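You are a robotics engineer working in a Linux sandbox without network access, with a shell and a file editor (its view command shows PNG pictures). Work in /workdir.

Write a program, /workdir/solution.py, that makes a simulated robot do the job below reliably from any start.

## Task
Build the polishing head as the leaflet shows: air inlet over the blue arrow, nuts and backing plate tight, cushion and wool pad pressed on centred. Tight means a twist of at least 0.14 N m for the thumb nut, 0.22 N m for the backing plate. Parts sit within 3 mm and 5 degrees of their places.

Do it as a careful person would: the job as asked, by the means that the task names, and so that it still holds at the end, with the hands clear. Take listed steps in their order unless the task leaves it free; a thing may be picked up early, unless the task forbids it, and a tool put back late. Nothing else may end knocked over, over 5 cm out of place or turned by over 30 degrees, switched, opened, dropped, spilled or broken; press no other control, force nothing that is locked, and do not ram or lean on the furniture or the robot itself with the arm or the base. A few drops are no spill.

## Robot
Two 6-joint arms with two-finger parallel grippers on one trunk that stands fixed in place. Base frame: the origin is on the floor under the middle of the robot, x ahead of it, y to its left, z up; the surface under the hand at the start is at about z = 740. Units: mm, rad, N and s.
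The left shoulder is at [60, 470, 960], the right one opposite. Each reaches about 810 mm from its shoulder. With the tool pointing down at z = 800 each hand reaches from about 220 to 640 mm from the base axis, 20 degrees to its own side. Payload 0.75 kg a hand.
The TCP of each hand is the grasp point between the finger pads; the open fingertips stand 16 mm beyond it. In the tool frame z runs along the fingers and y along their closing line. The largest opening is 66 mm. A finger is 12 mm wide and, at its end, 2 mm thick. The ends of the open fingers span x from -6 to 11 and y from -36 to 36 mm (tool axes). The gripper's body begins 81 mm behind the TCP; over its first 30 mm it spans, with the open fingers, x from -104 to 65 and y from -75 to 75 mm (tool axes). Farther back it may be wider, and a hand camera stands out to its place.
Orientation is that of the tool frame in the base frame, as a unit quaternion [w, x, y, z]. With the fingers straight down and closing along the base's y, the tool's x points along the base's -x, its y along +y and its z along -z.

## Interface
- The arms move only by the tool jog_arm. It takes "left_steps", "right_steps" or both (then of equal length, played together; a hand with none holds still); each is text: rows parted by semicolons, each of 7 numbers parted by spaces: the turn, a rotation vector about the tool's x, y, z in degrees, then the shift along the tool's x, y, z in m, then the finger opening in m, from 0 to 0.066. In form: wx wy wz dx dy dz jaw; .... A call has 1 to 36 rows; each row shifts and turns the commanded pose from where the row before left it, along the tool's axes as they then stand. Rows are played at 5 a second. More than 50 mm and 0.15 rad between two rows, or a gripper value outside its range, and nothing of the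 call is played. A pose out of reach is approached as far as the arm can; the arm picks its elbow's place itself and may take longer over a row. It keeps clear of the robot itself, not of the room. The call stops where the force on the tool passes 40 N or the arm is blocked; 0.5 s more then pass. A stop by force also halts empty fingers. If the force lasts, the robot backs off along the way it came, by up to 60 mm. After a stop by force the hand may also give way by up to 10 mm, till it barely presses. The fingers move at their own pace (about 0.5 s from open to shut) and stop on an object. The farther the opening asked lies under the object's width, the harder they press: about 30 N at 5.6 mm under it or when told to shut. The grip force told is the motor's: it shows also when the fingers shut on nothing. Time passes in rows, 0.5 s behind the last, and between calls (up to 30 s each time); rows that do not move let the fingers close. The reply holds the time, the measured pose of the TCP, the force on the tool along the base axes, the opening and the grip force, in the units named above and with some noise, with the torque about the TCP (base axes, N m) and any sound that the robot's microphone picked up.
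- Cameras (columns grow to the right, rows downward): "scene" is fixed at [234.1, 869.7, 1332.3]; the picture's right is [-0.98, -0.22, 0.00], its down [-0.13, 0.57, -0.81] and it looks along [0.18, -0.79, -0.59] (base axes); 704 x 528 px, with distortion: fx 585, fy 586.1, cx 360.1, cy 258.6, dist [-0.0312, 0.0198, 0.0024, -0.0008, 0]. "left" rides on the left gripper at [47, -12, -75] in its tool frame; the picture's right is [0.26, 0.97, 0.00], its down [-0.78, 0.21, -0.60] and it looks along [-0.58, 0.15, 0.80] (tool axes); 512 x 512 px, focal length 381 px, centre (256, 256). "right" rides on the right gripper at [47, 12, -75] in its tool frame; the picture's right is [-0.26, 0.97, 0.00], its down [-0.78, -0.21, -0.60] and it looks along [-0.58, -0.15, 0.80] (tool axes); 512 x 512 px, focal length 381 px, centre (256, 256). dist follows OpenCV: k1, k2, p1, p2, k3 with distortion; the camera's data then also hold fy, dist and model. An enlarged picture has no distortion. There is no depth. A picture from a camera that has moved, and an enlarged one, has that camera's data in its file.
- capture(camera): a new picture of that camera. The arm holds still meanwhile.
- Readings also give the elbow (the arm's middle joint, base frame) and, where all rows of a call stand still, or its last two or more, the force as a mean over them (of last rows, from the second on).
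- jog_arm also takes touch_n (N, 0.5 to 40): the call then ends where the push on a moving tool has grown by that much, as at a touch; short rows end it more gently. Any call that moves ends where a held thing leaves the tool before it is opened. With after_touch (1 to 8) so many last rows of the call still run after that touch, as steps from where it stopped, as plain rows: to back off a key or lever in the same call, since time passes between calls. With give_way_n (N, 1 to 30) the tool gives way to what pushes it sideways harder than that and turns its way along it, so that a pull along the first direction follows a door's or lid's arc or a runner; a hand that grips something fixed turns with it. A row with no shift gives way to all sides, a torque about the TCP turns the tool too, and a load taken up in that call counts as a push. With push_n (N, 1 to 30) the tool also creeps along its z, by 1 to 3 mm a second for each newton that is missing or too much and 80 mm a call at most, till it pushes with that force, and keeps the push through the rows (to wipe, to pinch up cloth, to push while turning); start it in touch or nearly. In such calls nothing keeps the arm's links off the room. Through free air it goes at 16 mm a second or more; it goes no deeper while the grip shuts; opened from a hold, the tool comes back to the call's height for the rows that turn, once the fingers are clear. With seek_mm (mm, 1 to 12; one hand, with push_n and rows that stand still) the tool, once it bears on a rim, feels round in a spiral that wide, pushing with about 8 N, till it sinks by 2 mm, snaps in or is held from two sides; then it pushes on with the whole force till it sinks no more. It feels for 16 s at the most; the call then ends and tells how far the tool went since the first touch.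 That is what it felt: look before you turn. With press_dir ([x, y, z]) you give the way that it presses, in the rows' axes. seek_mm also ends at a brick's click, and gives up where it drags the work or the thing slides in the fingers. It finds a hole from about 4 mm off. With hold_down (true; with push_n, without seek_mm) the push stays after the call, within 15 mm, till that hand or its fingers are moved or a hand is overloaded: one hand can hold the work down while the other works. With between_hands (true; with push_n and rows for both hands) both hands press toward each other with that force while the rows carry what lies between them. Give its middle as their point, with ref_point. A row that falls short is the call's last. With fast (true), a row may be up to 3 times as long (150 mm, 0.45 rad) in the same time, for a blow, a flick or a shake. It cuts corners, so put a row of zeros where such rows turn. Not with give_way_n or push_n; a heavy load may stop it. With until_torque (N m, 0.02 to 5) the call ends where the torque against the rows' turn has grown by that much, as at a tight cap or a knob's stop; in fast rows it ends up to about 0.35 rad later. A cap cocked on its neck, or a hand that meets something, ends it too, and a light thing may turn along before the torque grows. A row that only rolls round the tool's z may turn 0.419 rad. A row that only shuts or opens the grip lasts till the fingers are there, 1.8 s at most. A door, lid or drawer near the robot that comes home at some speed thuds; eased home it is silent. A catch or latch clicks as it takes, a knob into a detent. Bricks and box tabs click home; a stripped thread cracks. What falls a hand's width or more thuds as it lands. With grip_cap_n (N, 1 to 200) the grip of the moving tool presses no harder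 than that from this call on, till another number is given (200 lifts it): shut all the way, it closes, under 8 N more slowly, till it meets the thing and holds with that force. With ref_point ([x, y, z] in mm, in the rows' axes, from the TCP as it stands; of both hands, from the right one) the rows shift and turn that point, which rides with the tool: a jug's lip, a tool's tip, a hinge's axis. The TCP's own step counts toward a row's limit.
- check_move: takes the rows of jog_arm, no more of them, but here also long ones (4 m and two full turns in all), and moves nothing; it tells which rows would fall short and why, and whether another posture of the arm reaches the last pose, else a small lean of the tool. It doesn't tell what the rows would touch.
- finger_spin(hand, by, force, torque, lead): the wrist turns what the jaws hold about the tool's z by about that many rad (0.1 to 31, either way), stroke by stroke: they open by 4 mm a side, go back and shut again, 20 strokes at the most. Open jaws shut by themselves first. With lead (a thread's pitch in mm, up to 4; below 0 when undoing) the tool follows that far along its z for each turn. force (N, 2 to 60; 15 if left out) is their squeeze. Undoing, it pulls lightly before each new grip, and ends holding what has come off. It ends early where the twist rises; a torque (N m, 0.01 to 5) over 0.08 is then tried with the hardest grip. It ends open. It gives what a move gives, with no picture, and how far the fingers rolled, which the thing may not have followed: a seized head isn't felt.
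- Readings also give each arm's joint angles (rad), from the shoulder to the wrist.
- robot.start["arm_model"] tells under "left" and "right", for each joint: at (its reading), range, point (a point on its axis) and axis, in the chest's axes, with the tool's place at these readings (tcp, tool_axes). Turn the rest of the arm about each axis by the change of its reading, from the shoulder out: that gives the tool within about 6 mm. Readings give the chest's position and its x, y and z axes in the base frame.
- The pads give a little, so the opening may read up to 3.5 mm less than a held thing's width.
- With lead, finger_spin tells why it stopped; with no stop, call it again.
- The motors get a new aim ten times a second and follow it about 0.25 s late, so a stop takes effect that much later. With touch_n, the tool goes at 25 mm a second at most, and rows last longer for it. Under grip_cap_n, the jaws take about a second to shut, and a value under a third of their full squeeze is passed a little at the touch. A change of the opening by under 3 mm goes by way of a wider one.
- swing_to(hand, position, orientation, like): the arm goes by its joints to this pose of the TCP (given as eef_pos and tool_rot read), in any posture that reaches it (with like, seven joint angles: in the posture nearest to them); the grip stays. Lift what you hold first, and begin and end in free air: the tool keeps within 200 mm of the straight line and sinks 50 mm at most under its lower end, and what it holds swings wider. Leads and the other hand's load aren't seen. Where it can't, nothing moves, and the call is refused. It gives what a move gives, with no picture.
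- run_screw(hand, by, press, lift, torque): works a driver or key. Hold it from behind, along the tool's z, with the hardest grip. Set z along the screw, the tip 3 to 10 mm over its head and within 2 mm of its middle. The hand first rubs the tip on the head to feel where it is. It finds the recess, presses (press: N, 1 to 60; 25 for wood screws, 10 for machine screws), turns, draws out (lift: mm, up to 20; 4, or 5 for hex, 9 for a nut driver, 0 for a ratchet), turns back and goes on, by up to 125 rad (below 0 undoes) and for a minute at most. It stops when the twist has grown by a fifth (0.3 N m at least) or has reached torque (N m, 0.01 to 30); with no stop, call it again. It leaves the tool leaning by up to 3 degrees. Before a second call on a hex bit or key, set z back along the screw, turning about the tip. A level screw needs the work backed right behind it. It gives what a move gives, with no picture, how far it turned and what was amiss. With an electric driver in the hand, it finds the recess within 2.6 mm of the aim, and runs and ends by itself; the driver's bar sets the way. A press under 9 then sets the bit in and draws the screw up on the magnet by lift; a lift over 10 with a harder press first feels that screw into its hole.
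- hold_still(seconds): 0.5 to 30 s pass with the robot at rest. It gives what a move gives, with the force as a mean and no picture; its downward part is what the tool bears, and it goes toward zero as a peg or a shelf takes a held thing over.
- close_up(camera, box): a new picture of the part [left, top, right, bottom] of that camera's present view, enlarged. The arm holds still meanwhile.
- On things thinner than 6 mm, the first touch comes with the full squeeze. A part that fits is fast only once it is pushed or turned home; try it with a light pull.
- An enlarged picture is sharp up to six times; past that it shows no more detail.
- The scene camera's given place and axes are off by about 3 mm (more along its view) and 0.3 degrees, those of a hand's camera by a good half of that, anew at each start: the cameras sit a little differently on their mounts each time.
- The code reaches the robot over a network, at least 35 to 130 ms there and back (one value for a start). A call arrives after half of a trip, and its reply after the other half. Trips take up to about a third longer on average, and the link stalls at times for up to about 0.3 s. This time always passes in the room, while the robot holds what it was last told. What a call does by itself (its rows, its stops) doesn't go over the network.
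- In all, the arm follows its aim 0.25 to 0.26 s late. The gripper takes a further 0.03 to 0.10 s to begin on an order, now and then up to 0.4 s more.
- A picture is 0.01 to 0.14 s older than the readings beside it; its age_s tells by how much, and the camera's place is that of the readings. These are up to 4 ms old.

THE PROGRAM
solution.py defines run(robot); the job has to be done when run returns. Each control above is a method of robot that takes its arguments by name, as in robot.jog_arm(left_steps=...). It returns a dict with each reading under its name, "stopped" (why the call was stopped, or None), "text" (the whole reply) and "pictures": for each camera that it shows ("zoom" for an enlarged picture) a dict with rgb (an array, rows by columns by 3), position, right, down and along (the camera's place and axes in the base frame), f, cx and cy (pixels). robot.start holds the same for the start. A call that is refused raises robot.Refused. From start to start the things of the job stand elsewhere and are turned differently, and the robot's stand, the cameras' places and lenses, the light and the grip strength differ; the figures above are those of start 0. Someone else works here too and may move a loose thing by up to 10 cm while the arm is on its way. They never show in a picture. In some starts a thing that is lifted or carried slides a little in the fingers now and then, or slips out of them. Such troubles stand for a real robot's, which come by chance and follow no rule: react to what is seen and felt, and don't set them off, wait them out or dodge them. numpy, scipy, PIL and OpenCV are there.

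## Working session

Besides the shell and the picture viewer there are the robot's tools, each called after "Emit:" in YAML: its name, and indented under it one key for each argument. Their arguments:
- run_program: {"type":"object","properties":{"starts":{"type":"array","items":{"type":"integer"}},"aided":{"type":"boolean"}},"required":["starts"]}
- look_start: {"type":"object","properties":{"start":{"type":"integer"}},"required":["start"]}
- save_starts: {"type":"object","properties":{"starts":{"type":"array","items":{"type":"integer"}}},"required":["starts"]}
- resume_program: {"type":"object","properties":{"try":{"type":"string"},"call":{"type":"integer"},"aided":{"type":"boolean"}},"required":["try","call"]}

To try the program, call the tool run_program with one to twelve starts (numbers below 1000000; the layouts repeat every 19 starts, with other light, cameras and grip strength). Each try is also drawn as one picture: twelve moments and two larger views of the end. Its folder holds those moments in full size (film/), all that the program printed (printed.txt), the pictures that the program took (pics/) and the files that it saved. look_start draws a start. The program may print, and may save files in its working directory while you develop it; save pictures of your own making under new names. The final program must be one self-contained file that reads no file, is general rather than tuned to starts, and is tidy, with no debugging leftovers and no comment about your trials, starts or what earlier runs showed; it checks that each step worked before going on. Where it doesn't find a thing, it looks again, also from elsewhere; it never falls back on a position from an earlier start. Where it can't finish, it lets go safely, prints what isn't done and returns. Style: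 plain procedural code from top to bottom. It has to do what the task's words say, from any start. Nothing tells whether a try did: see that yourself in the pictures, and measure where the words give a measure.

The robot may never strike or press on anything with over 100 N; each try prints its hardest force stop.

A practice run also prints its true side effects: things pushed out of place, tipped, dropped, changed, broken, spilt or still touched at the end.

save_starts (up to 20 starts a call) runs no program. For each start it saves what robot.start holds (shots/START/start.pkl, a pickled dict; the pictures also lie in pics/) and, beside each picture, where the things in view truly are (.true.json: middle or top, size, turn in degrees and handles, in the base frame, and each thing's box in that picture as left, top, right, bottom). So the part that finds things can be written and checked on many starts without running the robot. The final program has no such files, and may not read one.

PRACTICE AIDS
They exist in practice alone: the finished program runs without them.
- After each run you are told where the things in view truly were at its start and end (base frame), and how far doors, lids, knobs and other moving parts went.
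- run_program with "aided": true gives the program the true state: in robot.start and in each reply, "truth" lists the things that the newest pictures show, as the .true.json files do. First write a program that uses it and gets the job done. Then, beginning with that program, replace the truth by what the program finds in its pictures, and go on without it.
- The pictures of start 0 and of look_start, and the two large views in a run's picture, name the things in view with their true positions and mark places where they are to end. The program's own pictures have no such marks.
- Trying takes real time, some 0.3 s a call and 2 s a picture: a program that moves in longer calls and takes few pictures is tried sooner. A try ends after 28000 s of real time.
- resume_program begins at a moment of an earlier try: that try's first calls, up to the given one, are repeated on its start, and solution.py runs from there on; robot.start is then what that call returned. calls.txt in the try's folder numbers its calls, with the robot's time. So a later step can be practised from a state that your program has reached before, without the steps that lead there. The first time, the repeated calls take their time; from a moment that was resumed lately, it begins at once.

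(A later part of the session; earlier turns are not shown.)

```bash
cd /workdir/dev; cat fit.py models.py survey.py
```

```text
# ---------------------------------------------------------------- edge fitting
# All poses here are in the camera's frame (x right, y down, z along the view).
# A group is a list of (shape, pose in the group).

def pixels(pic, P):
    z = np.maximum(P[..., 2:], 1.0)
    return P[..., :2] / z * pic['f'] + [pic['cx'] - 0.5, pic['cy'] - 0.5]


def hidden(P, solids, margin):
    """Which of the points P lie behind one of the (shape, pose) pairs."""
    out = np.zeros(len(P), bool)
    for shape, T in solids:
        back = inv(T)
        eye, rays = back[:3, 3], P @ back[:3, :3].T
        for planes in shape['solids']:
            start = planes[:, :3] @ eye + planes[:, 3] - margin
            rate = rays @ planes[:, :3].T
            t = -start / np.where(np.abs(rate) < 1e-9, 1e-9, rate)
            enter = np.where(rate < 0, t, 0).max(axis=1)
            leave = np.where(rate >= 0, t, 1).min(axis=1)
            out |= np.maximum(enter, 0) < np.minimum(leave, 1)
    return out


def edge_samples(group, T):
    """Points and tangents of all edges and outlines, in the group's frame."""
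    points, tangents = [], []
    for shape, A in group:
        for P, D in zip(shape['points'], shape['tangents']):
            points.append(apply(A, P))
            tangents.append(D @ A[:3, :3].T)
        for B, r, z0, z1, n in shape['walls']:
            eye = inv(T @ A @ B)[:3, 3]
            spread = np.arccos(min(r / max(norm(eye[:2]), 1e-6), 1))
            z = z0 + (z1 - z0) * (np.arange(n) + 1.0) / (n + 1)
            for a in np.arctan2(eye[1], eye[0]) + np.array([-spread, spread]):
                points.append(apply(A @ B, np.c_[r * np.cos(a) + 0 * z, r * np.sin(a) + 0 * z, z]))
                tangents.append(np.tile((A @ B)[:3, 2], (n, 1)))
        for r, z, thickness in shape['rolls']:
            out = np.c_[ring(1, 96), np.zeros(96)]
            rays = r * out + z * UP - inv(T @ A)[:3, 3]
            normals = unit((rays * out).sum(axis=1, keepdims=True) * UP - rays[:, 2:] * out)
            points.append(apply(A, r * out + z * UP + thickness / 2 * normals))
            tangents.append(unit(np.cross(normals, rays)) @ A[:3, :3].T)
    return np.concatenate(points), np.concatenate(tangents)


def in_view(pic, group, T, P, blockers):
    Q = apply(T, P)
    u = pixels(pic, Q)
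    h, w = pic['rgb'].shape[:2]
    ok = (Q[:, 2] > 10) & (u > 4).all(axis=1) & (u < [w - 5, h - 5]).all(axis=1)
    ok[ok] = ~hidden(Q[ok], [(s, T @ A) for s, A in group], -0.15)
    ok[ok] = ~hidden(Q[ok], blockers, 0.7)
    return ok


def image_normals(pic, T, P, D):
    u = pixels(pic, apply(T, P))
    t = unit(pixels(pic, apply(T, P + 0.1 * D)) - u + 1e-9)
    return u, np.c_[-t[:, 1], t[:, 0]]


def features(pic):
    """Brightness and two colour channels, scaled so that dark edges count too."""
    if 'features' not in pic:
        rgb = cv2.GaussianBlur(pic['rgb'].astype(np.float32), (0, 0), 0.7)
        r, g, b = cv2.split(np.sqrt(rgb + 6))
        pic['features'] = cv2.merge([(r + g + b) / 3, 1.2 * (r - g), 1.2 * (g - b)])
    return pic['features']


def is_wool(group):
    return bool(group[0][0]['rolls'])


def smooth_wool(pic, T):
    """Make the picture's features show only the outline of the wool that is expected at T."""
    rgb = cv2.GaussianBlur(pic['rgb'].astype(np.float32), (0, 0), 1.5) + 3
    tint = np.log(rgb[..., [0, 2]] / rgb[..., 1:2])
    u = pixels(pic, apply(T, [[*c, 16] for r in (4, 8, 12, 16) for c in ring(r)]))
    own = np.median(cv2.remap(tint, u[None].astype(np.float32), None, cv2.INTER_NEAREST,
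                              borderMode=cv2.BORDER_REPLICATE)[0], axis=0)
    wool = (np.linalg.norm((tint - own) / [0.075, 0.11], axis=2) < 1).astype(np.float32)
    blur = max(1.0, 0.9 * pic['f'] / T[2, 3])
    wool = (cv2.GaussianBlur(wool, (0, 0), blur) > 0.5).astype(np.float32)
    pic['features'] = cv2.merge([6 * cv2.GaussianBlur(wool, (0, 0), 2)] * 3)


def edge_response(pic, u, n, reach):
    """Edge strength along each normal, in steps of half a pixel."""
    s = np.arange(-2 * reach - 2, 2 * reach + 3) * 0.5
    strip = 0
    for side in (-1.5, 0, 1.5):
        at = (u + side * np.c_[n[:, 1], -n[:, 0]])[:, None] + s[None, :, None] * n[:, None]
        strip = strip + cv2.remap(features(pic), at.astype(np.float32), None, cv2.INTER_LINEAR,
                                  borderMode=cv2.BORDER_REPLICATE) / 3
    return s[1:-1], np.linalg.norm(strip[:, 2:] - strip[:, :-2], axis=2)


def match_edges(pic, u, n, reach):
    """Offset to the likeliest edge along each normal, and a weight from 0 to 1."""
    s, g = edge_response(pic, u, n, int(np.ceil(reach)))
    mid = g[:, 1:-1]
    peak = (mid >= g[:, :-2]) & (mid > g[:, 2:])
    worth = peak * mid / (mid + 0.5) * np.exp(-(s[1:-1] / reach) ** 2 * 1.5)
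    k, i = worth.argmax(axis=1), np.arange(len(u))
    a, b, c = g[i, k], g[i, k + 1], g[i, k + 2]
    offset = s[k + 1] + 0.25 * np.clip((a - c) / np.minimum(a - 2 * b + c, -1e-6), -1, 1)
    return offset, peak[i, k] * np.clip((b - 0.07) / 0.25, 0, 1)


def search_shift(pic, u, n, reach):
    """The shift of all samples in the picture that meets the most edges."""
    cell = max(1.0, reach / 18)
    if pic.get('cell') != cell:
        soft = cv2.GaussianBlur(features(pic), (0, 0), 0.7 * cell)
        gx, gy = cv2.Sobel(soft, -1, 1, 0) / 8 * cell, cv2.Sobel(soft, -1, 0, 1) / 8 * cell
        along = np.array([np.linalg.norm(gx * np.cos(a) + gy * np.sin(a), axis=2)
                          for a in np.arange(12, dtype=np.float32) * np.float32(np.pi / 12)])
        along = np.maximum(along - 0.7 * np.roll(along, 6, axis=0), 0)
        pic['cell'], pic['oriented'] = cell, along / (along + 0.3)
    steps = np.arange(-reach, reach + 0.01, cell)
    shifts = np.stack(np.meshgrid(steps, steps), -1).reshape(-1, 2)
    h, w = pic['rgb'].shape[:2]
    at = np.rint(u[None] + shifts[:, None]).astype(int)
    bins = np.rint(np.arctan2(n[:, 1], n[:, 0]) / (np.pi / 12)).astype(int) % 12
    score = pic['oriented'][bins, at[..., 1].clip(0, h - 1), at[..., 0].clip(0, w - 1)].mean(axis=1)
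    score *= 1 - 0.08 * (shifts ** 2).sum(axis=1) / reach ** 2
    return shifts[score.argmax()], score.max()


def coarse_pose(pic, group, T, blockers, reach, trials):
    """Best of the trial twists of T, each slid across the view by up to reach mm."""
    found = []
    for d in trials:
        A = T @ twist(np.array(d, float))
        P, D = edge_samples(group, A)
        ok = np.flatnonzero(in_view(pic, group, A, P, blockers))
        if len(ok) >= 12:
            ok = ok[::len(ok) // 300 + 1]
            scale = apply(A, P[ok])[:, 2].mean() / pic['f']
            reach_px = max(3, int(reach * pic['f'] / max(norm(T[:3, 3]), 60)))
            move, score = search_shift(pic, *image_normals(pic, A, P[ok], D[ok]), reach_px)
            found.append((score, shift(*(move * scale), 0) @ A))
    return [A for _, A in sorted(found, key=lambda f: -f[0])]


def refine_pose(pic, group, T, prior, sigma, blockers):
    """Pull the group's edges onto those in the picture, held back by the prior."""
    zoom = max(1.0, pic['f'] / max(norm(T[:3, 3]), 60) / (1.5 if is_wool(group) else 4))
    result = {'pose': T, 'score': 0.0, 'count': 0, 'info': np.diag(1 / sigma ** 2)}
    for reach in np.array([6, 6, 4, 4, 3, 3, 2, 2, 2]) * zoom:
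        P, D = edge_samples(group, T)
        ok = in_view(pic, group, T, P, blockers)
        if ok.sum() < 12:
            break
        P, D = P[ok], D[ok]
        u, n = image_normals(pic, T, P, D)
        offset, weight = match_edges(pic, u, n, reach)
        J = np.stack([((pixels(pic, apply(T @ twist(d), P)) - u) * n).sum(axis=1) / 0.01
                      for d in np.eye(6) * 0.01], axis=1)
        away, step = untwist(inv(prior) @ T), np.zeros(6)
        for _ in range(4):
            w = weight / (1 + ((offset - J @ step) / (reach / 4)) ** 2) / (reach * 0.7) ** 2
            info = J.T @ (w[:, None] * J) + np.diag(1 / sigma ** 2)
            step = np.linalg.solve(info, J.T @ (w * offset) - away / sigma ** 2)
        T = T @ twist(step)
        close = np.exp(-((offset - J @ step) / zoom) ** 2)
        result = {'pose': T, 'score': float((weight * close).mean()), 'count': len(P), 'info': info}
    return result


def fit_pose(pic, group, prior, sigma, blockers=(), reach=6, trials=((0,) * 6,), keep=2):
    """Pose of the group in the picture, with the share of its edges that were met."""
    sigma = np.array(sigma, float)
    if is_wool(group):
        smooth_wool(pic, prior @ group[0][1])
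    starts = coarse_pose(pic, group, prior, blockers, reach, trials)[:keep] if reach else []
    fits = [refine_pose(pic, group, T, prior, sigma, blockers) for T in starts + [prior]]
    return max(fits, key=lambda f: f['score'] * min(1, f['count'] / 40))

# ---------------------------------------------------------------- the things
# Each has its origin under its axis, with z up. The flange's x points away from
# the arrow, the motor's along the inlet and the clamp's to a hole.

STUDS = ring(40, 3)
FLANGE_TOP, STUD_TOP = 17.3, 87.0


def flange_shape():
    s = new_shape()
    add_prism(s, rounded(box(-47, 47, -47, 47), 5), 4, 16.7)
    add_square(s, 51.5, 46, FLANGE_TOP, 16)
    add_square(s, 52.1, 46, 16.7, 16)
    add_square(s, 20.6, 17, FLANGE_TOP, 8)
    add_outline(s, [[-48.6, 0], [-33.1, -7.8], [-33.1, 7.8]], FLANGE_TOP, 8)
    add_prism(s, box(-64.6, 64.6, -64.6, 64.6), 0, 4)
    add_square(s, 64.6, 64.6, 4, 14)
    add_square(s, 64.6, 64.6, 0, 14)
    for k in range(4):
        R = rot_z(90 * k)
        for y0, y1 in ((19, 44.1), (-44.1, -19)):
            block = box(53.2, 64, y0, y1) @ R[:2, :2].T
            add_prism(s, block, 4, 13.4)
            add_outline(s, block, 13.4, 4)
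            add_outline(s, block, 4, 3)
            add_circle(s, 2.9, 13.5, 8, pose(p=R @ [58.3, (y0 + y1) / 2, 0]))
    for stud in STUDS:
        add_round(s, 2.9, FLANGE_TOP, STUD_TOP - 1, 12, shift(*stud, 0))
        add_circle(s, 2.9, STUD_TOP - 1, 8, shift(*stud, 0))
    return s


def motor_shape():
    s = new_shape()
    add_prism(s, rounded(box(-15.9, 15.9, -15.9, 15.9), 3), 0, 6.1)
    add_square(s, 18.9, 15, 0.3, 8)
    add_square(s, 18.6, 15, 6.1, 12)
    add_round(s, 22.45, 6.1, 57.7, 20)
    add_circle(s, 22.45, 57.7, 48)
    add_round(s, 11.5, 57.7, 76.5, 8)
    add_circle(s, 11.5, 57.7, 24)
    add_circle(s, 11.5, 76.5, 32)
    add_round(s, 3.95, 77.5, 96.2, 8)
    add_circle(s, 3, 97, 12)
    inlet = pose(rot([0, np.pi / 2, 0]), [0, 0, 29.9])
    add_round(s, 7.1, 21, 28, 3, inlet)
    add_circle(s, 7.1, 28, 16, inlet)
    add_round(s, 5.95, 28, 39.85, 8, inlet)
    add_circle(s, 5.95, 39.85, 20, inlet)
    return s


def clamp_shape():
    s = new_shape()
    add_prism(s, rounded(STUDS, 10.15), 0, 6)
    for k in range(3):
        R = rot_z(120 * k)
        corner = pose(R) @ shift(40, 0, 0)
        for z, r in ((0, 10.55), (6, 9.95)):
            add_line(s, R @ [-20 - r, -34.6, z], R @ [-20 - r, 34.6, z], 22)
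            add_circle(s, r - 0.15, z, 8, corner, (-60, 60))
        add_circle(s, 3.65, 6, 12, corner)
    add_round(s, 16.75, 6, 18.9, 4)
    add_circle(s, 16.75, 6, 32)
    add_circle(s, 16.45, 18.9, 40)
    add_circle(s, 11.85, 18.9, 32)
    return s


def turned_shape(walls, circles):
    """A round thing, from walls (r, from z, to z, samples) and circles (r, z, samples)."""
    s = new_shape()
    for wall in walls:
        add_round(s, *wall)
    for circle in circles:
        add_circle(s, *circle)
    return s


def pad_shape():
    s = new_shape()
    s['rolls'].append((21.5, 9, 15))
    add_solid(s, [[*c, z] for r, z in ((22, 2), (26.5, 4.5), (26.5, 13.5), (22, 16)) for c in ring(r)])
    return s


def finger_edges(jaw):
    """The edges of the fingers that the hand's camera sees well."""
    s = new_shape()
    for side in (1, -1):
        y = jaw / 2 - 0.15
        far, near = [-1.45, side * y, 16], [8.9, side * y, 16]
        far_root, near_root = [-18.35, side * (y + 4.56), -32], [22.35, side * (y + 4.56), -32]
        add_line(s, far, near, 12)
        add_line(s, far, far_root, 24)
        add_line(s, near, near_root, 24)
        add_line(s, near, [8.9, side * (y + 1.5), 16], 4)
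        add_solid(s, [[x, y + side * out, z] for out, corners in ((0, (far, near, far_root, near_root)),
                      (1.5, (far, near)), (23, (far_root, near_root))) for x, y, z in corners])
    return s


def hand_corners(jaw):
    """The corners of the convex pieces of a hand: two fingers, rail, two cameras and wrist."""
    sections = ((16, -1.5, 9, -0.2, 1.5), (-34, -20, 26.5, 4.3, 24.5), (-52, -28, 32, 6, 28), (-72, -22, 22, 6, 28))
    fingers = [[[x, side * (jaw / 2 + y), z] for z, *sides in sections for x, y in box(*sides)] for side in (1, -1)]
    blocks = ((-97, -72, -30, 18, -77, 77), (-96, -70, 20, 68, -25, 25),
              (-148, -100, -106, -38, -45, 45), (-235, -97, -40, 35, -35, 35))
    return fingers + [[[x, y, z] for z in (z0, z1) for x, y in box(*sides)] for z0, z1, *sides in blocks]


def bulk(pieces):
    s = new_shape()
    for corners in pieces:
        add_solid(s, corners)
    return s


SHAPES = {
    'flange': flange_shape(),
    'motor': motor_shape(),
    'clamp': clamp_shape(),
    'nut': turned_shape([(9.9, 4, 13.3, 10)], [(9.2, 14, 40), (9.9, 4, 40), (3.3, 14, 20)]),
    'guard': turned_shape([(29, 5, 17, 5)], [(29, 17, 64), (26.4, 17, 64), (29, 5, 64)]),
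    'plate': turned_shape([(25.7, 18.8, 29.3, 6), (10.5, 0, 18.8, 6)], [(25, 30, 72), (25.7, 18.8, 72), (10.5, 0, 24)]),
    'cushion': turned_shape([(26, 1.1, 11.45, 6)], [(25.45, 12, 72), (26, 1.1, 72)]),
    'pad': pad_shape(),
}

# ---------------------------------------------------------------- finding things

# Kind: colour, least and most area seen (mm2), height of its middle, yaw after which it looks much the same.
LOOKS = {
    'flange': ('grey', 5000, 18000, 17, 90), 'motor': ('olive', 600, 5000, 35, 0),
    'clamp': ('blue', 2000, 8000, 7, 120), 'nut': ('yellow', 110, 900, 9, 0),
    'guard': ('yellow', 1400, 5500, 9, 0), 'plate': ('black', 1100, 5000, 24, 0),
    'cushion': ('red', 1100, 4500, 8, 0), 'pad': ('cream', 1200, 5500, 11, 0)}
BLUE_MARKS = {'flange': (FLANGE_TOP, 28, 52), 'motor': (31, 22, 48)}  # height, least and most radius
VIEWS = ((500, 70, -12), (330, 30, -12), (420, 430, -12), (660, 330, -5))  # x, y to the hand's side, tilt
CELLS = np.stack(np.meshgrid(np.arange(600, 900, 10.0), np.arange(-700, 700, 10.0)), axis=-1)


def colour_masks(pic):
    """Sort the pixels by their colour against that of the table."""
    r, g, b = cv2.split(np.log(cv2.GaussianBlur(pic['rgb'].astype(np.float32), (0, 0), 1.0) + 3))
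    brown = (np.abs(r - g - 0.21) < 0.1) & (np.abs(b - g + 0.22) < 0.13)
    red, blue, light = [c - np.median(c[brown]) if brown.any() else c for c in (r - g, b - g, g)]
    pale = (red < -0.075) & (red > -0.35) & (blue > -0.2)
    return {'table': (np.abs(red) < 0.075) & (np.abs(blue) < 0.14), 'yellow': blue < -0.35,
            'red': red > 0.3, 'blue': (red < -0.5) & (blue > 0.4),
            'cream': pale & (blue < 0.125) & (light > 0.2), 'olive': pale & (blue < 0.125) & (light < 0.2),
            'grey': pale & (blue > 0.125) & (light > 0.1), 'black': pale & (blue > 0.125) & (light < 0.1)}


def patches(pic, masks, camera, kind):
    """Places of the patches on the table that have this kind's colour and size."""
    colour, least, most, height, _ = LOOKS[kind]
    mask = cv2.morphologyEx(masks[colour].astype(np.uint8), cv2.MORPH_OPEN, np.ones((2, 2)))
    mask = cv2.morphologyEx(mask, cv2.MORPH_CLOSE, np.ones((5, 5)))
    count, labels, stats, middles = cv2.connectedComponentsWithStats(mask)
    places = []
    for k in range(1, count):
        ray = camera[:3, :3] @ np.r_[(middles[k] + 0.5 - [pic['cx'], pic['cy']]) / pic['f'], 1]
        depth = (world['flange'][2, 3] + height - camera[2, 3]) / min(ray[2], -0.01)
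        area = stats[k, cv2.CC_STAT_AREA] * (depth / pic['f']) ** 2 / max(-ray[2], 0.01)
        if least < area < most and unit(ray)[2] < -0.55:
            distance = cv2.distanceTransform((labels != k).astype(np.uint8), cv2.DIST_L2, 3) * depth / pic['f']
            if masks['table'][(distance > 15) & (distance < 45)].mean() > 0.25:
                places.append(camera[:3, 3] + depth * ray - height * UP)
    return places


def blue_heading(seen, kind):
    """The heading, from the thing's axis, of the blue arrow or inlet in the picture; None if it doesn't show."""
    pic, camera, (height, near, far) = seen['pic'], seen['camera'], BLUE_MARKS[kind]
    rgb = pic['rgb'].astype(float)
    rows, columns = np.nonzero(rgb[..., 2] > 1.6 * rgb[..., 0] + 10)
    rays = np.c_[columns + 0.5 - pic['cx'], rows + 0.5 - pic['cy'], np.full(len(rows), pic['f'])] @ camera[:3, :3].T
    scale = (seen['pose'][2, 3] + height - camera[2, 3]) / np.minimum(rays[:, 2], -1)
    out = (camera[:3, 3] + scale[:, None] * rays - seen['pose'][:3, 3])[:, :2]
    on = np.abs(np.linalg.norm(out, axis=1) - (near + far) / 2) < (far - near) / 2
    if (scale[on] ** 2).sum() < 45 or norm(unit(out[on]).mean(axis=0)) < 0.95:
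        return None
    return heading(out[on].mean(axis=0))


def identify(hand, kind, place):
    """The pose of a thing of this kind near the place, or None if a close-up doesn't show one."""
    period = LOOKS[kind][4]
    sigma = [50, 50, 50, 8, 8, 360] if kind == 'flange' else [15, 15, 2, 0.5, 0.5, 360]
    seen = look(hand, alone(kind), shift(*place), sigma, 25 if kind in BLUE_MARKS else 10,
                trials=[(0, 0, 0, 0, 0, yaw) for yaw in range(0, max(period, 1), 5)])
    if kind in BLUE_MARKS and seen['score'] > 0.3:
        mark = blue_heading(seen, kind)
        log('mark', mark)
        if mark is None:
            return None
        T = seen['pose'] @ pose(rot_z(mark + 180 * (kind == 'flange') - heading(seen['pose'][:3, 0])))
        seen = look(hand, alone(kind), T, sigma, 5, trials=[(0, 0, 0, 0, 0, yaw) for yaw in range(-9, 10, 3)])
    log('identify', kind, place, seen['score'], heading(seen['pose'][:3, 0]))
    return upright(seen['pose'], place[2]) if seen['score'] > 0.5 else None


def views(rounds):
    """Take the hands to one view of the table after another; later rounds look from other sides."""
    for turn in (0, 50, -50)[:rounds]:
        for hand in sorted(HANDS, key=lambda hand: hand != world['working']):
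            for x, y, tilt in VIEWS:
                use(hand)
                p = np.array([x, arms[hand]['side'] * y, TABLE])
                T = view_pose(hand, p, outward(hand, p) + turn, tilt, 420)
                travel(hand, within_reach(hand, T, 575), TABLE + 280, 66)
                pic = picture(hand)
                yield hand, pic, colour_masks(pic)


def find_flange():
    for hand, pic, masks in views(3):
        for place in patches(pic, masks, camera_pose(hand), 'flange'):
            T = identify(hand, 'flange', place)
            if T is not None:
                world['flange'] = T
                return
    raise Trouble('the mounting flange was not found')


def note_bare_table(hand, pic, masks):
    """Remember where the table is seen; what covers it widely counts as rising towards the back."""
    P = apply(inv(camera_pose(hand)), np.dstack([CELLS, np.full(CELLS.shape[:2], world['flange'][2, 3])]))
    world['bare'] |= cv2.remap(masks['table'].astype(np.uint8), pixels(pic, P).astype(np.float32), None,
                               cv2.INTER_NEAREST) > 0
    covered = 1 - cv2.morphologyEx(world['bare'].astype(np.uint8), cv2.MORPH_OPEN, np.ones((4, 4)))
    covered = cv2.morphologyEx(covered, cv2.MORPH_OPEN, np.ones((13, 13)), borderValue=0)
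    solids = np.dstack([CELLS, 24 * covered, TABLE + 10 + 14 * covered.cumsum(axis=1).clip(0, 20)])[::3, ::3]
    world['furniture'] = solids[solids[..., 2] > 0]


def find_parts(least_views=1):
    """Find all loose parts anew."""
    loose = [part for part in world['parts'] if not part['seated']]
    for part in loose:
        part['pose'] = None
    for count, (hand, pic, masks) in enumerate(views(3), 1):
        note_bare_table(hand, pic, masks)
        for kind in dict.fromkeys(part['kind'] for part in loose):
            for place in patches(pic, masks, camera_pose(hand), kind):
                missing = [part for part in loose if part['kind'] == kind and part['pose'] is None]
                known = [part['pose'][:2, 3] for part in world['parts']
                         if part['kind'] == kind and part['pose'] is not None]
                if missing and all(norm(p - place[:2]) > 16 for p in known):
                    missing[0]['pose'] = identify(hand, kind, place)
        if count >= least_views and all(part['pose'] is not None for part in loose):
            return
```

```bash
cd /workdir/runs; for s in 3 6 12 16; do echo == $s; grep -n -B4 -A2 "STOPPED" 029_start$s/log.txt | cut -c1-200 | head -40; done; ls 029_start3 | head -30
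```

```text
== 3
81-208 grasp [-1.   -0.53 -1.09 -0.03 -0.31 -0.03]
82-210 width 22.5 28.6 [-0.87 -0.01 -0.41  0.06 -0.07  0.08]
83-     fit 34 call 150 0.70 n178 [-1.03  1.18 -0.92 -0.16  0.57 -0.6 ]
84-212 held motor 0.7 22.5 [-0.77  0.91 -0.38 -0.07  0.51 -0.63]
85:214 STOPPED jog_arm stopped in row 5 (left hand): the arm was blocked; the commanded pose is now the measured one 22.5 [609.81  81.58 813.53]
86:217 STOPPED jog_arm stopped in row 5 (left hand): the force on the tool passed its limit at 40 N (the readings are from after the stop); the commanded pose is now the measured one 22.5 [596.8   91.
87-217 TROUBLE the left arm was stopped: stopped in row 5 (left hand): the force on the tool passed its limit at 40 N (the readings are from after the stop); the commanded pose is now the measured one
88:220 STOPPED jog_arm stopped in row 4 (left hand): the force on the tool passed its limit at 40 N (the readings are from after the stop); the commanded pose is now the measured one 22.5 [590.45  98.
== 6
120-277    reach [ 1.18 -0.35  1.98  0.03 -0.25 -0.06] [-0.5, -0.1, 1.9]
121-278    reach [-1.58  0.05  1.53  0.07  0.44  0.07] [-3.3, -0.8, 0.5]
122-279    reach [-1.85 -0.12 -0.75  0.17  0.3   0.21] [-4.4, 0.7, 7.0]
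123-280    reach [-2.05 -0.12 -4.7   0.17  0.3   0.21] [-4.2, 1.9, 16.8]
124:284 STOPPED jog_arm stopped in row 2 (left hand): the force on the tool passed its limit at 40 N (the readings are from after the stop); the commanded pose is now the measured one 49.4 [442.32 399
125-290 TROUBLE the left arm was stopped: stopped in row 2 (left hand): the force on the tool passed its limit at 40 N (the readings are from after the stop); the commanded pose is now the measured on
126-     fit 42 call 224 0.24 n197 [4.57 6.   0.23 0.02 0.01 5.32]
--
147-326    reach [-1.14  0.23  0.51 -0.09  0.35  0.05] [0.1, 0.3, 2.5]
148-327    reach [ 0.95 -0.29  0.88 -0.21 -0.32  0.05] [-0.3, -0.4, 1.6]
149-328    reach [-0.54  0.6  -0.89  0.    0.11  0.31] [-1.4, 0.0, 5.9]
150-328    reach [-1.24  0.89 -4.79  0.28  0.28  0.43] [-5.8, 1.5, 19.1]
151:333 STOPPED jog_arm stopped in row 2 (left hand): the force on the tool passed its limit at 44 N (the readings are from after the stop); the commanded pose is now the measured one 50.1 [443.03 397
152-338 TROUBLE the left arm was stopped: stopped in row 2 (left hand): the force on the tool passed its limit at 44 N (the readings are from after the stop); the commanded pose is now the measured on
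153-341 STEP 18 put on the nut calls 262 cpu 22
== 12
74-205    reach [-0.32 -0.27 -0.28  0.03 -0.05 -0.14] [0.5, -0.4, 2.3]
75-206    reach [-0.62  0.33 -0.53  0.18  0.03 -0.23] [0.2, -1.1, 0.5]
76-207    reach [-1.95  1.82 -4.84  0.57  0.43  0.16] [0.1, 0.5, 9.0]
77-211 grasp [-1.54  2.82 -4.56  0.94  0.47  0.08]
78:212 STOPPED jog_arm stopped in row 1 (left hand): the force on the tool passed its limit at 40 N (the readings are from after the stop); the commanded pose is now the measured one 28.4 [342.16  82.
79-217 TROUBLE the left arm was stopped: stopped in row 1 (left hand): the force on the tool passed its limit at 40 N (the readings are from after the stop); the commanded pose is now the measured one
80-     fit 32 call 157 0.61 n217 [-1.02  0.04 -0.44 -0.05 -0.07  1.67]
--
231-463    reach [-1.06  0.3   0.34  0.35  0.12 -0.09] [0.6, 0.4, 1.4]
232-464    reach [-1.62  0.63  0.11  0.45  0.18 -0.09] [1.3, 0.7, 1.4]
233-465    reach [ 0.32 -0.   -0.41  0.34 -0.01  0.19] [1.4, 0.2, 4.4]
234-466    reach [-0.34  0.21 -4.22  0.37  0.16  0.34] [-5.6, 2.7, 20.5]
235:468 STOPPED jog_arm stopped in row 2 (left hand): the force on the tool passed its limit at 40 N (the readings are from after the stop); the commanded pose is now the measured one 65.2 [357.81 400
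236-473 TROUBLE the left arm was stopped: stopped in row 2 (left hand): the force on the tool passed its limit at 40 N (the readings are from after the stop); the commanded pose is now the measured on
237-476 STEP 5 put on the plate calls 354 cpu 24
== 16
79-200 grasp [ 0.1   0.05  0.5   0.13 -0.05 -0.01]
80-201 width 22.4 23.2 [-1.22 -0.7   0.8   0.1   0.33 -0.03]
81-     fit 33 call 148 0.82 n151 [-1.03 -0.09 -0.58 -0.17 -0.44  0.05]
82-204 held motor 0.82 22.4 [-0.31 -0.35  0.11 -0.14 -0.33  0.04]
83:206 STOPPED jog_arm stopped in row 9 (left hand): the force on the tool passed its limit at 40 N (the readings are from after the stop); the commanded pose is now the measured one 0.0 [597.81 207.2
84-210 TROUBLE the left arm was stopped: stopped in row 9 (left hand): the force on the tool passed its limit at 40 N (the readings are from after the stop); the commanded pose is now the measured one
85-     fit 34 call 159 0.71 n258 [ 1.61 -0.68  0.75  0.16 -0.    7.01]
--
172-363 grasp [ 0.55 -0.48 -0.45  0.05 -0.22 -0.09]
173-364 width 19.0 23.3 [-0.38  0.45 -0.04  0.26 -0.07 -0.18]
174-     fit 55 call 282 0.92 n75 [-1.34 -0.53 -0.23  0.17 -0.16 -0.02]
175-367 held nut 0.92 19.0 [-1.04 -0.55  0.11  0.17 -0.16 -0.02]
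176:369 STOPPED jog_arm stopped in row 8 (right hand): the held thing left the tool; the commanded pose is now the measured one 0.0 [ 401.07 -168.47  861.19]
177-372 TROUBLE the right arm was stopped: stopped in row 8 (right hand): the held thing left the tool; the commanded pose is now the measured one
178-375 STEP 16 put on the nut calls 288 cpu 23
calls.txt
ck_20.pkl
ck_21.pkl
ck_22.pkl
ck_23.pkl
film
film.png
fit001.jpg
fit002.jpg
fit003.jpg
fit004.jpg
fit005.jpg
fit006.jpg
fit007.jpg
fit008.jpg
fit009.jpg
fit010.jpg
fit011.jpg
fit012.jpg
fit013.jpg
fit014.jpg
fit015.jpg
fit016.jpg
fit017.jpg
fit018.jpg
fit019.jpg
fit020.jpg
fit021.jpg
fit022.jpg
fit023.jpg
```

```bash
cd /workdir/runs; sed -n 108,126p 029_start6/log.txt | cut -c1-200; echo; sed -n 58,80p 029_start12/log.txt | cut -c1-200; echo; sed -n 222,237p 029_start12/log.txt | cut -c1-200; echo; grep -h "^[0-9]* pick" 029_start*/log.txt | awk '{print $3,$4,$5,$6,$7,$8,$9}' | sort | awk '{k=$1; $1=""; a[k]=a[k] "|" $0} END{for(k in a) print k, substr(a[k],1,900)}'
```

```text
258    low 0.0 [ 0.23  0.04 -0.2  -0.44 -0.48  0.15] [-0.4, 0.6, -2.8]
259    low -1.5 [-0.35  0.42 -1.06 -0.28 -0.26 -0.18] [0.0, 1.1, 2.7]
260    low -3.0 [-0.7   0.44 -2.45 -0.26 -0.15 -0.17] [-2.0, 1.3, 9.5]
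260 rest motor -0.55
262 open [-0.89  0.84 -0.5  -0.26 -0.15 -0.18] [-0.3, -0.6, -1.8]
     fit 39 call 199 0.70 n248 [-0.42  0.4  -0.93  0.08  0.05  0.08]
     fit 40 call 201 0.85 n170 [-0.6   0.27 -0.25  0.01 -0.2  -0.48]
266 seated motor 0.85 [-0.6   0.27 -0.25  0.01 -0.2  -0.48] [([482.0, 120.0, 799.0], -90.0, 0)]
266 STEP 19 put on the clamp calls 201 cpu 20
266 LEG clamp {'hand': 'left', 'tilt': np.int64(0), 'azimuth': np.int64(340), 'turn': np.int64(0), 'spot': None, 'cost': np.float64(3.062007912567312)}
     fit 41 call 204 0.67 n241 [-2.86 -3.25 -0.56  0.13 -0.18 -0.14]
273 pick clamp 0.67 [-2.86 -3.25 -0.56  0.13 -0.18 -0.14]
277    reach [ 1.18 -0.35  1.98  0.03 -0.25 -0.06] [-0.5, -0.1, 1.9]
278    reach [-1.58  0.05  1.53  0.07  0.44  0.07] [-3.3, -0.8, 0.5]
279    reach [-1.85 -0.12 -0.75  0.17  0.3   0.21] [-4.4, 0.7, 7.0]
280    reach [-2.05 -0.12 -4.7   0.17  0.3   0.21] [-4.2, 1.9, 16.8]
284 STOPPED jog_arm stopped in row 2 (left hand): the force on the tool passed its limit at 40 N (the readings are from after the stop); the commanded pose is now the measured one 49.4 [442.32 399.01 
290 TROUBLE the left arm was stopped: stopped in row 2 (left hand): the force on the tool passed its limit at 40 N (the readings are from after the stop); the commanded pose is now the measured one
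     fit 42 call 224 0.24 n197 [4.57 6.   0.23 0.02 0.01 5.32]

     fit 28 call 104 0.57 n94 [-0.29  2.64 -1.35  0.2   0.18 24.21]
155 identify plate [506.58 209.93 738.85] 0.57 24.21
     fit 29 call 109 0.77 n281 [ 3.16 -1.76 -1.06  0.17  0.06 59.49]
161 identify clamp [659.96 346.25 738.85] 0.77 59.49
     fit 30 call 111 0.95 n162 [-0.52 -0.82 -1.01 -0.03 -0.19 18.57]
163 identify guard [356.81 404.83 738.85] 0.95 18.57
187 STEP 20 put on the motor calls 127 cpu 17
187 LEG motor {'hand': 'left', 'tilt': np.int64(12), 'azimuth': np.int64(340), 'turn': np.int64(310), 'spot': None, 'cost': np.float64(3.500166659583103)}
     fit 31 call 131 0.81 n177 [ 1.06  0.47  0.05  0.17 -0.1   0.17]
196 pick motor 0.81 [ 1.06  0.47  0.05  0.17 -0.1   0.17]
200    reach [-0.08 -1.32  1.38 -0.37  0.04  0.01] [-0.2, 0.4, -0.2]
201    reach [ 0.23  0.53  0.93  0.03  0.2  -0.04] [0.4, -0.6, 2.2]
202    reach [0.83 0.14 0.68 0.01 0.2  0.19] [0.3, -0.7, 1.9]
202    reach [0.64 0.38 0.05 0.02 0.2  0.2 ] [-0.1, 0.3, 1.5]
203    reach [-0.56 -0.02 -0.4   0.16  0.16 -0.03] [1.5, -1.2, 1.3]
204    reach [-0.84 -0.18  0.26  0.05  0.06 -0.26] [0.2, -0.6, 1.9]
205    reach [-0.32 -0.27 -0.28  0.03 -0.05 -0.14] [0.5, -0.4, 2.3]
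206    reach [-0.62  0.33 -0.53  0.18  0.03 -0.23] [0.2, -1.1, 0.5]
207    reach [-1.95  1.82 -4.84  0.57  0.43  0.16] [0.1, 0.5, 9.0]
211 grasp [-1.54  2.82 -4.56  0.94  0.47  0.08]
212 STOPPED jog_arm stopped in row 1 (left hand): the force on the tool passed its limit at 40 N (the readings are from after the stop); the commanded pose is now the measured one 28.4 [342.16  82.18 
217 TROUBLE the left arm was stopped: stopped in row 1 (left hand): the force on the tool passed its limit at 40 N (the readings are from after the stop); the commanded pose is now the measured one
     fit 32 call 157 0.61 n217 [-1.02  0.04 -0.44 -0.05 -0.07  1.67]

441 STEP 10 tighten a nut calls 336 cpu 24
441 STEP 9 tighten a nut calls 336 cpu 24
441 STEP 8 tighten a nut calls 336 cpu 24
441 STEP 7 tighten a nut calls 336 cpu 24
441 STEP 6 put on the guard calls 336 cpu 24
448 LEG guard {'hand': 'left', 'tilt': np.int64(12), 'azimuth': np.int64(250), 'turn': np.int64(70), 'spot': None, 'cost': np.float64(4.132657454906232)}
     fit 55 call 341 0.96 n162 [ 1.61 -2.23  0.6   0.01 -0.24 -0.  ]
458 pick guard 0.96 [ 1.61 -2.23  0.6   0.01 -0.24 -0.  ]
462    reach [-0.05 -0.04  0.98  0.3  -0.19  0.03] [-0.4, -0.7, 2.2]
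463    reach [-1.06  0.3   0.34  0.35  0.12 -0.09] [0.6, 0.4, 1.4]
464    reach [-1.62  0.63  0.11  0.45  0.18 -0.09] [1.3, 0.7, 1.4]
465    reach [ 0.32 -0.   -0.41  0.34 -0.01  0.19] [1.4, 0.2, 4.4]
466    reach [-0.34  0.21 -4.22  0.37  0.16  0.34] [-5.6, 2.7, 20.5]
468 STOPPED jog_arm stopped in row 2 (left hand): the force on the tool passed its limit at 40 N (the readings are from after the stop); the commanded pose is now the measured one 65.2 [357.81 400.12 
473 TROUBLE the left arm was stopped: stopped in row 2 (left hand): the force on the tool passed its limit at 40 N (the readings are from after the stop); the commanded pose is now the measured one
476 STEP 5 put on the plate calls 354 cpu 24

guard | 0.93 [ 0.27 0.55 0.37 -0.03| 0.95 [ 0.3 -0.43 0.25 -0.02| 0.95 [-0.86 -1.25 0.11 -0.01 -0.08| 0.96 [ 0.47 1.23 1.24 0.02| 0.96 [ 0.68 0.72 0.48 -0.03| 0.96 [ 1.04 0.73 1.81 -0.08| 0.96 [ 1.61 -2.23 0.6 0.01| 0.96 [ 2.15 -1.24 -1.26 -0.08| 0.96 [-0.12 -1.67 0.42 -0.1 -0.14| 0.96 [-0.38 -1.46 0.8 -0.17 -0.08| 0.96 [-0.45 1.5 0.12 -0.11 -0.08
pad | 0.0 [ 0. -0. -0. -0.| 0.74 [-0.57 0.73 -2.28 0.01 -0.01| 0.74 [-1.26 -1.77 -0.14 -0.04 -0.| 0.75 [ 1.16 -0.35 -1.65 -0.02| 0.75 [ 3.63 1.93 0.45 0.| 0.76 [ 1.94 -1.48 -0.63 -0.03| 0.76 [ 2.34 1.97 -0.04 0.04| 0.77 [-0.16 0.27 -0.67 0. -0.02| 0.77 [-0.92 0.76 -1.51 0. -0.01| 0.8 [ 0.11 0.12 -1.98 -0.| 0.82 [-1.84 -1.7 -1.45 -0. -0.| 0.83 [-0.85 -0.12 -3. 0.01 0.01| 0.84 [-0.71 -0.91 -1.34 -0.03 -0.02
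nut | 0.0 [ 0.11 0.04 -0. -0.| 0.0 [ 0.16 0.1 0. -0.| 0.84 [-0.19 -1.51 0.51 -0.03 -0.02| 0.85 [-0.26 -0.84 0.34 -0.02 -0.01| 0.85 [-0.31 1.46 0.05 0.01 -0.03| 0.85 [-0.38 -1.76 0.26 -0.02 -0.01| 0.86 [ 0.37 1.71 1.1 -0.02| 0.86 [ 0.83 0.24 -0.02 -0.02| 0.86 [ 1.11 -1.58 -0.5 -0.01| 0.86 [ 1.7 1.63 -0.52 -0.01| 0.86 [ 2.54 2. -1.32 0.02| 0.86 [-0.44 -0.98 0.44 0.01 -0.04| 0.87 [ 1.95 0.62 0.71 -0.02| 0.87 [-1.93 -1.4 -0.66 0. -0.01| 0.88 [ 1.44 0.92 0.67 -0.| 0.88 [ 2.01 0.46 1.23 0.| 0.88 [-0.19 0.73 -1.1 0.03 -0.02| 0.88 [-1.63 1.04 -0.08 -0. -0.04| 0.88 [-1.92 -0.71 0.7 -0.02 -0.01| 0.88 [-2.83 -1.28 -0.31 -0.01 0.02| 0.89 [ 0.55 1.04 -0.31 -0.04| 0.89 [ 0.96 1.17 0.59 -0.| 0.89 [-2.38 -1.61 -1.9 0.05 0.06| 0.9 [ 1.16 0.28 -0.18 -0.01| 0.9 [-0.03 -0.56 -0.06 -0. -0.01| 0.9 [-0.07 1.66 1.12 -0. -0.06| 0.9 [-0.39 -0.94 -0.59 -0.03 0.06| 0.9 [-1.06 1.78 -0.31 -0. 0.| 0.9 [-1.2 2.65 -2.55 -0.
plate | 0.59 [ 1.39 0.28 -0.22 0.04| 0.61 [-0.86 -1.23 -2.85 -0.05 0.18| 0.61 [-0.99 -1.22 -4.31 -0.01 0.09| 0.63 [ 0.2 1.01 -2.02 0.04| 0.63 [-0.55 -1.61 -0.59 0.18 0.| 0.64 [-1.29 -0.15 -1.54 -0. 0.15| 0.65 [ 2.41 1.42 -2.1 0.04| 0.66 [-0.35 0.96 -1.19 0.03 -0.03| 0.68 [-4.07 0.84 -3.28 0.15 0.19| 0.81 [-0.45 0.74 -2.61 0.02 -0.05
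motor | 0.73 [ 1.06 0.46 0.26 0.07| 0.74 [ 0.69 0.27 0.67 0.29| 0.75 [ 0.87 0.38 0.5 -0.03| 0.77 [-0.44 0.12 0.01 -0. -0.07| 0.78 [ 0.43 -0.37 -0.31 -0.21| 0.78 [ 0.43 1.17 0. -0.01| 0.8 [ 0.98 0.18 -0.08 0.05| 0.8 [-1.05 -0.78 0.3 -0.08 -0.07| 0.81 [ 1.06 0.47 0.05 0.17| 0.81 [ 1.7 0.57 -1.77 0.04| 0.82 [ 2.14 1.05 0.91 0.24| 0.84 [ 0.49 -1.83 -1.45 -0.02| 0.85 [ 0.38 -0.15 -1.82 -0.
clamp | 0.0 [ 0. -0. -0. -0.| 0.62 [ 0.47 0.6 -0.93 0.4| 0.66 [ 1.2 -1.7 -0.36 0.05| 0.67 [-2.86 -3.25 -0.56 0.13 -0.18| 0.69 [ 1.07 -1.96 1.03 0.06| 0.69 [0.15 0.42 0.3 0.38 0.11| 0.72 [-2.6 -0.23 -1.01 0.24 -0.07| 0.73 [-2.72 -1.09 -1.33 0.36 0.14| 0.74 [ 1.65 0.87 0.65 0.16| 0.76 [ 0.24 -1.79 0.84 -0.08| 0.76 [ 0.42 1.05 0.14 0.23| 0.78 [ 0.01 0.5 -2.09 -0.2| 0.78 [0.62 0.15 0.98 0.09 0.12
cushion | 0.81 [-0.47 0.93 -0.24 0.02 -0.05| 0.82 [ 0.61 0.78 0.31 0.04| 0.84 [ 1.43 1.21 -0.07 -0.02| 0.85 [ 2.21 -1.12 -0.11 -0.08| 0.86 [ 0.02 2.09 -1.18 0.07| 0.86 [ 2.87 1.4 -0.09 -0.05| 0.88 [ 1.91 1.01 0.67 0.01| 0.88 [-0.1 -2.4 -1.94 -0.09 -0.04| 0.89 [ 0.73 -1.95 -1.33 -0.02| 0.89 [ 0.78 1.9 -1.39 -0.11| 0.89 [-1.42 -1.56 0.29 -0.14 -0.04| 0.9 [-0.33 -1.8 -1.45 -0.07 -0.11
```

```bash
cd /workdir/runs; sed -n 62,92p 029_start3/log.txt | cut -c1-200; echo;  sed -n 62,86p 029_start16/log.txt | cut -c1-200; echo; grep -n "LEG\|STOPPED\|TROUBLE" 029_start8/log.txt | cut -c1-220; tail -12 029_start3/calls.txt | cut -c1-400
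```

```text
     fit 30 call 111 0.73 n279 [ 2.2  -1.07 -1.12 -0.58 -0.4  62.97]
160 identify clamp [385.13 372.25 741.31] 0.73 62.97
     fit 31 call 113 0.95 n171 [ -5.94  -0.94   1.98   0.13  -0.29 -27.27]
162 identify guard [746.66 379.19 741.31] 0.95 -27.27
     fit 32 call 115 0.69 n124 [-2.83 -0.84  0.78  0.29  0.38 -5.48]
163 identify plate [609.25 280.98 741.31] 0.69 -5.48
187 STEP 20 put on the motor calls 131 cpu 17
187 LEG motor {'hand': 'left', 'tilt': np.int64(36), 'azimuth': np.int64(300), 'turn': np.int64(110), 'spot': None, 'cost': np.float64(7.939684857405452)}
     fit 33 call 135 0.85 n84 [ 0.38 -0.15 -1.82 -0.   -0.04  0.  ]
198 pick motor 0.85 [ 0.38 -0.15 -1.82 -0.   -0.04  0.  ]
202    reach [-0.73 -1.29 -0.04 -0.05  0.07 -0.08] [0.8, -0.3, 2.0]
203    reach [ 0.35 -1.86  3.47 -0.25 -0.4  -0.32] [-8.1, 4.4, 0.3]
203    reach [ 0.56 -1.26  2.95 -0.36 -0.38  0.09] [-7.5, 4.2, 1.2]
204    reach [-1.06  0.27 -1.23  0.28 -0.08 -0.05] [-1.8, 0.9, 2.0]
205    reach [-0.45  1.65 -0.04  0.15 -0.09  0.3 ] [-2.2, 1.7, 1.5]
206    reach [ 0.74  2.09  0.11  0.36 -0.21  0.25] [-2.9, 2.4, 0.7]
207    reach [-0.38  0.01 -1.47 -0.05 -0.05  0.51] [-0.4, 0.0, 0.7]
208    reach [-0.15 -0.52 -1.17 -0.14 -0.29  0.39] [-1.3, 0.8, 2.0]
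208    reach [-1.   -0.53 -1.09 -0.03 -0.31 -0.03] [-1.0, 0.5, 2.4]
208 grasp [-1.   -0.53 -1.09 -0.03 -0.31 -0.03]
210 width 22.5 28.6 [-0.87 -0.01 -0.41  0.06 -0.07  0.08]
     fit 34 call 150 0.70 n178 [-1.03  1.18 -0.92 -0.16  0.57 -0.6 ]
212 held motor 0.7 22.5 [-0.77  0.91 -0.38 -0.07  0.51 -0.63]
214 STOPPED jog_arm stopped in row 5 (left hand): the arm was blocked; the commanded pose is now the measured one 22.5 [609.81  81.58 813.53]
217 STOPPED jog_arm stopped in row 5 (left hand): the force on the tool passed its limit at 40 N (the readings are from after the stop); the commanded pose is now the measured one 22.5 [596.8   91.61 
217 TROUBLE the left arm was stopped: stopped in row 5 (left hand): the force on the tool passed its limit at 40 N (the readings are from after the stop); the commanded pose is now the measured one
220 STOPPED jog_arm stopped in row 4 (left hand): the force on the tool passed its limit at 40 N (the readings are from after the stop); the commanded pose is now the measured one 22.5 [590.45  98.37 

     fit 30 call 111 0.70 n180 [-4.96  1.99  3.89 -0.15 -0.12  0.88]
156 mark 137.2
     fit 31 call 113 0.71 n231 [ 0.26  0.18  0.48 -0.03  0.17 -0.55]
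157 identify motor [651.18 236.52 742.82] 0.71 136.64
180 STEP 20 put on the motor calls 129 cpu 17
180 LEG motor {'hand': 'left', 'tilt': np.int64(20), 'azimuth': np.int64(330), 'turn': np.int64(0), 'spot': array([320.  , -60.  , 742.82]), 'cost': np.float64(7.117091910666456)}
     fit 32 call 133 0.82 n141 [ 2.14  1.05  0.91  0.24  0.06 -0.  ]
190 pick motor 0.82 [ 2.14  1.05  0.91  0.24  0.06 -0.  ]
193    reach [ 0.08  0.66  0.89  0.28 -0.1   0.05] [1.9, -0.7, 0.9]
194    reach [ 0.65 -0.39 -0.42  0.15 -0.07  0.12] [2.4, -1.1, 1.4]
195    reach [-1.04 -1.37 -2.5  -0.17  0.5   0.02] [1.6, -1.4, 1.8]
196    reach [-0.45 -0.36 -2.03 -0.1   0.34 -0.  ] [1.0, -1.2, 1.4]
196    reach [ 1.1   0.6  -0.38  0.03 -0.03  0.04] [-3.3, 0.7, 1.7]
197    reach [-0.36  1.31 -1.12  0.22  0.29  0.05] [1.3, -0.1, 1.8]
198    reach [ 1.22  0.06  1.56 -0.03 -0.13  0.11] [-2.9, -0.1, 1.5]
199    reach [ 0.19  0.07 -0.58  0.18  0.17 -0.01] [2.0, -0.7, 1.1]
200    reach [ 0.1   0.05  0.5   0.13 -0.05 -0.01] [-0.8, 0.1, 2.1]
200 grasp [ 0.1   0.05  0.5   0.13 -0.05 -0.01]
201 width 22.4 23.2 [-1.22 -0.7   0.8   0.1   0.33 -0.03]
     fit 33 call 148 0.82 n151 [-1.03 -0.09 -0.58 -0.17 -0.44  0.05]
204 held motor 0.82 22.4 [-0.31 -0.35  0.11 -0.14 -0.33  0.04]
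206 STOPPED jog_arm stopped in row 9 (left hand): the force on the tool passed its limit at 40 N (the readings are from after the stop); the commanded pose is now the measured one 0.0 [597.81 207.22 8
210 TROUBLE the left arm was stopped: stopped in row 9 (left hand): the force on the tool passed its limit at 40 N (the readings are from after the stop); the commanded pose is now the measured one
     fit 34 call 159 0.71 n258 [ 1.61 -0.68  0.75  0.16 -0.    7.01]
219 identify clamp [511.78 147.72 742.82] 0.71 7.01

69:186 LEG motor {'hand': 'right', 'tilt': np.int64(39), 'azimuth': np.int64(10), 'turn': np.int64(60), 'spot': array([320.  , 180.  , 741.86]), 'cost': np.float64(8.660532046889614)}
85:207 STOPPED jog_arm stopped in row 6 (right hand): the arm was blocked; the commanded pose is now the measured one 22.5 [588.72 -62.4  838.04]
86:210 STOPPED jog_arm stopped in row 7 (right hand): the arm was blocked; the commanded pose is now the measured one 22.5 [582.71 -65.91 855.02]
87:210 TROUBLE the right arm was stopped: stopped in row 7 (right hand): the arm was blocked; the commanded pose is now the measured one
88:214 STOPPED jog_arm stopped in row 6 (right hand): the arm was blocked; the commanded pose is now the measured one 22.5 [573.77 -69.9  860.42]
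147 209.7 s jog_arm
148 211.3 s jog_arm
149 212.4 s hold_still
150 212.5 s close_up
151 214.2 s jog_arm
152 215.8 s hold_still
153 217.3 s jog_arm
154 218.9 s hold_still
155 220.4 s jog_arm
156 227.8 s jog_arm
157 228.0 s close_up
158 229.2 s jog_arm
```

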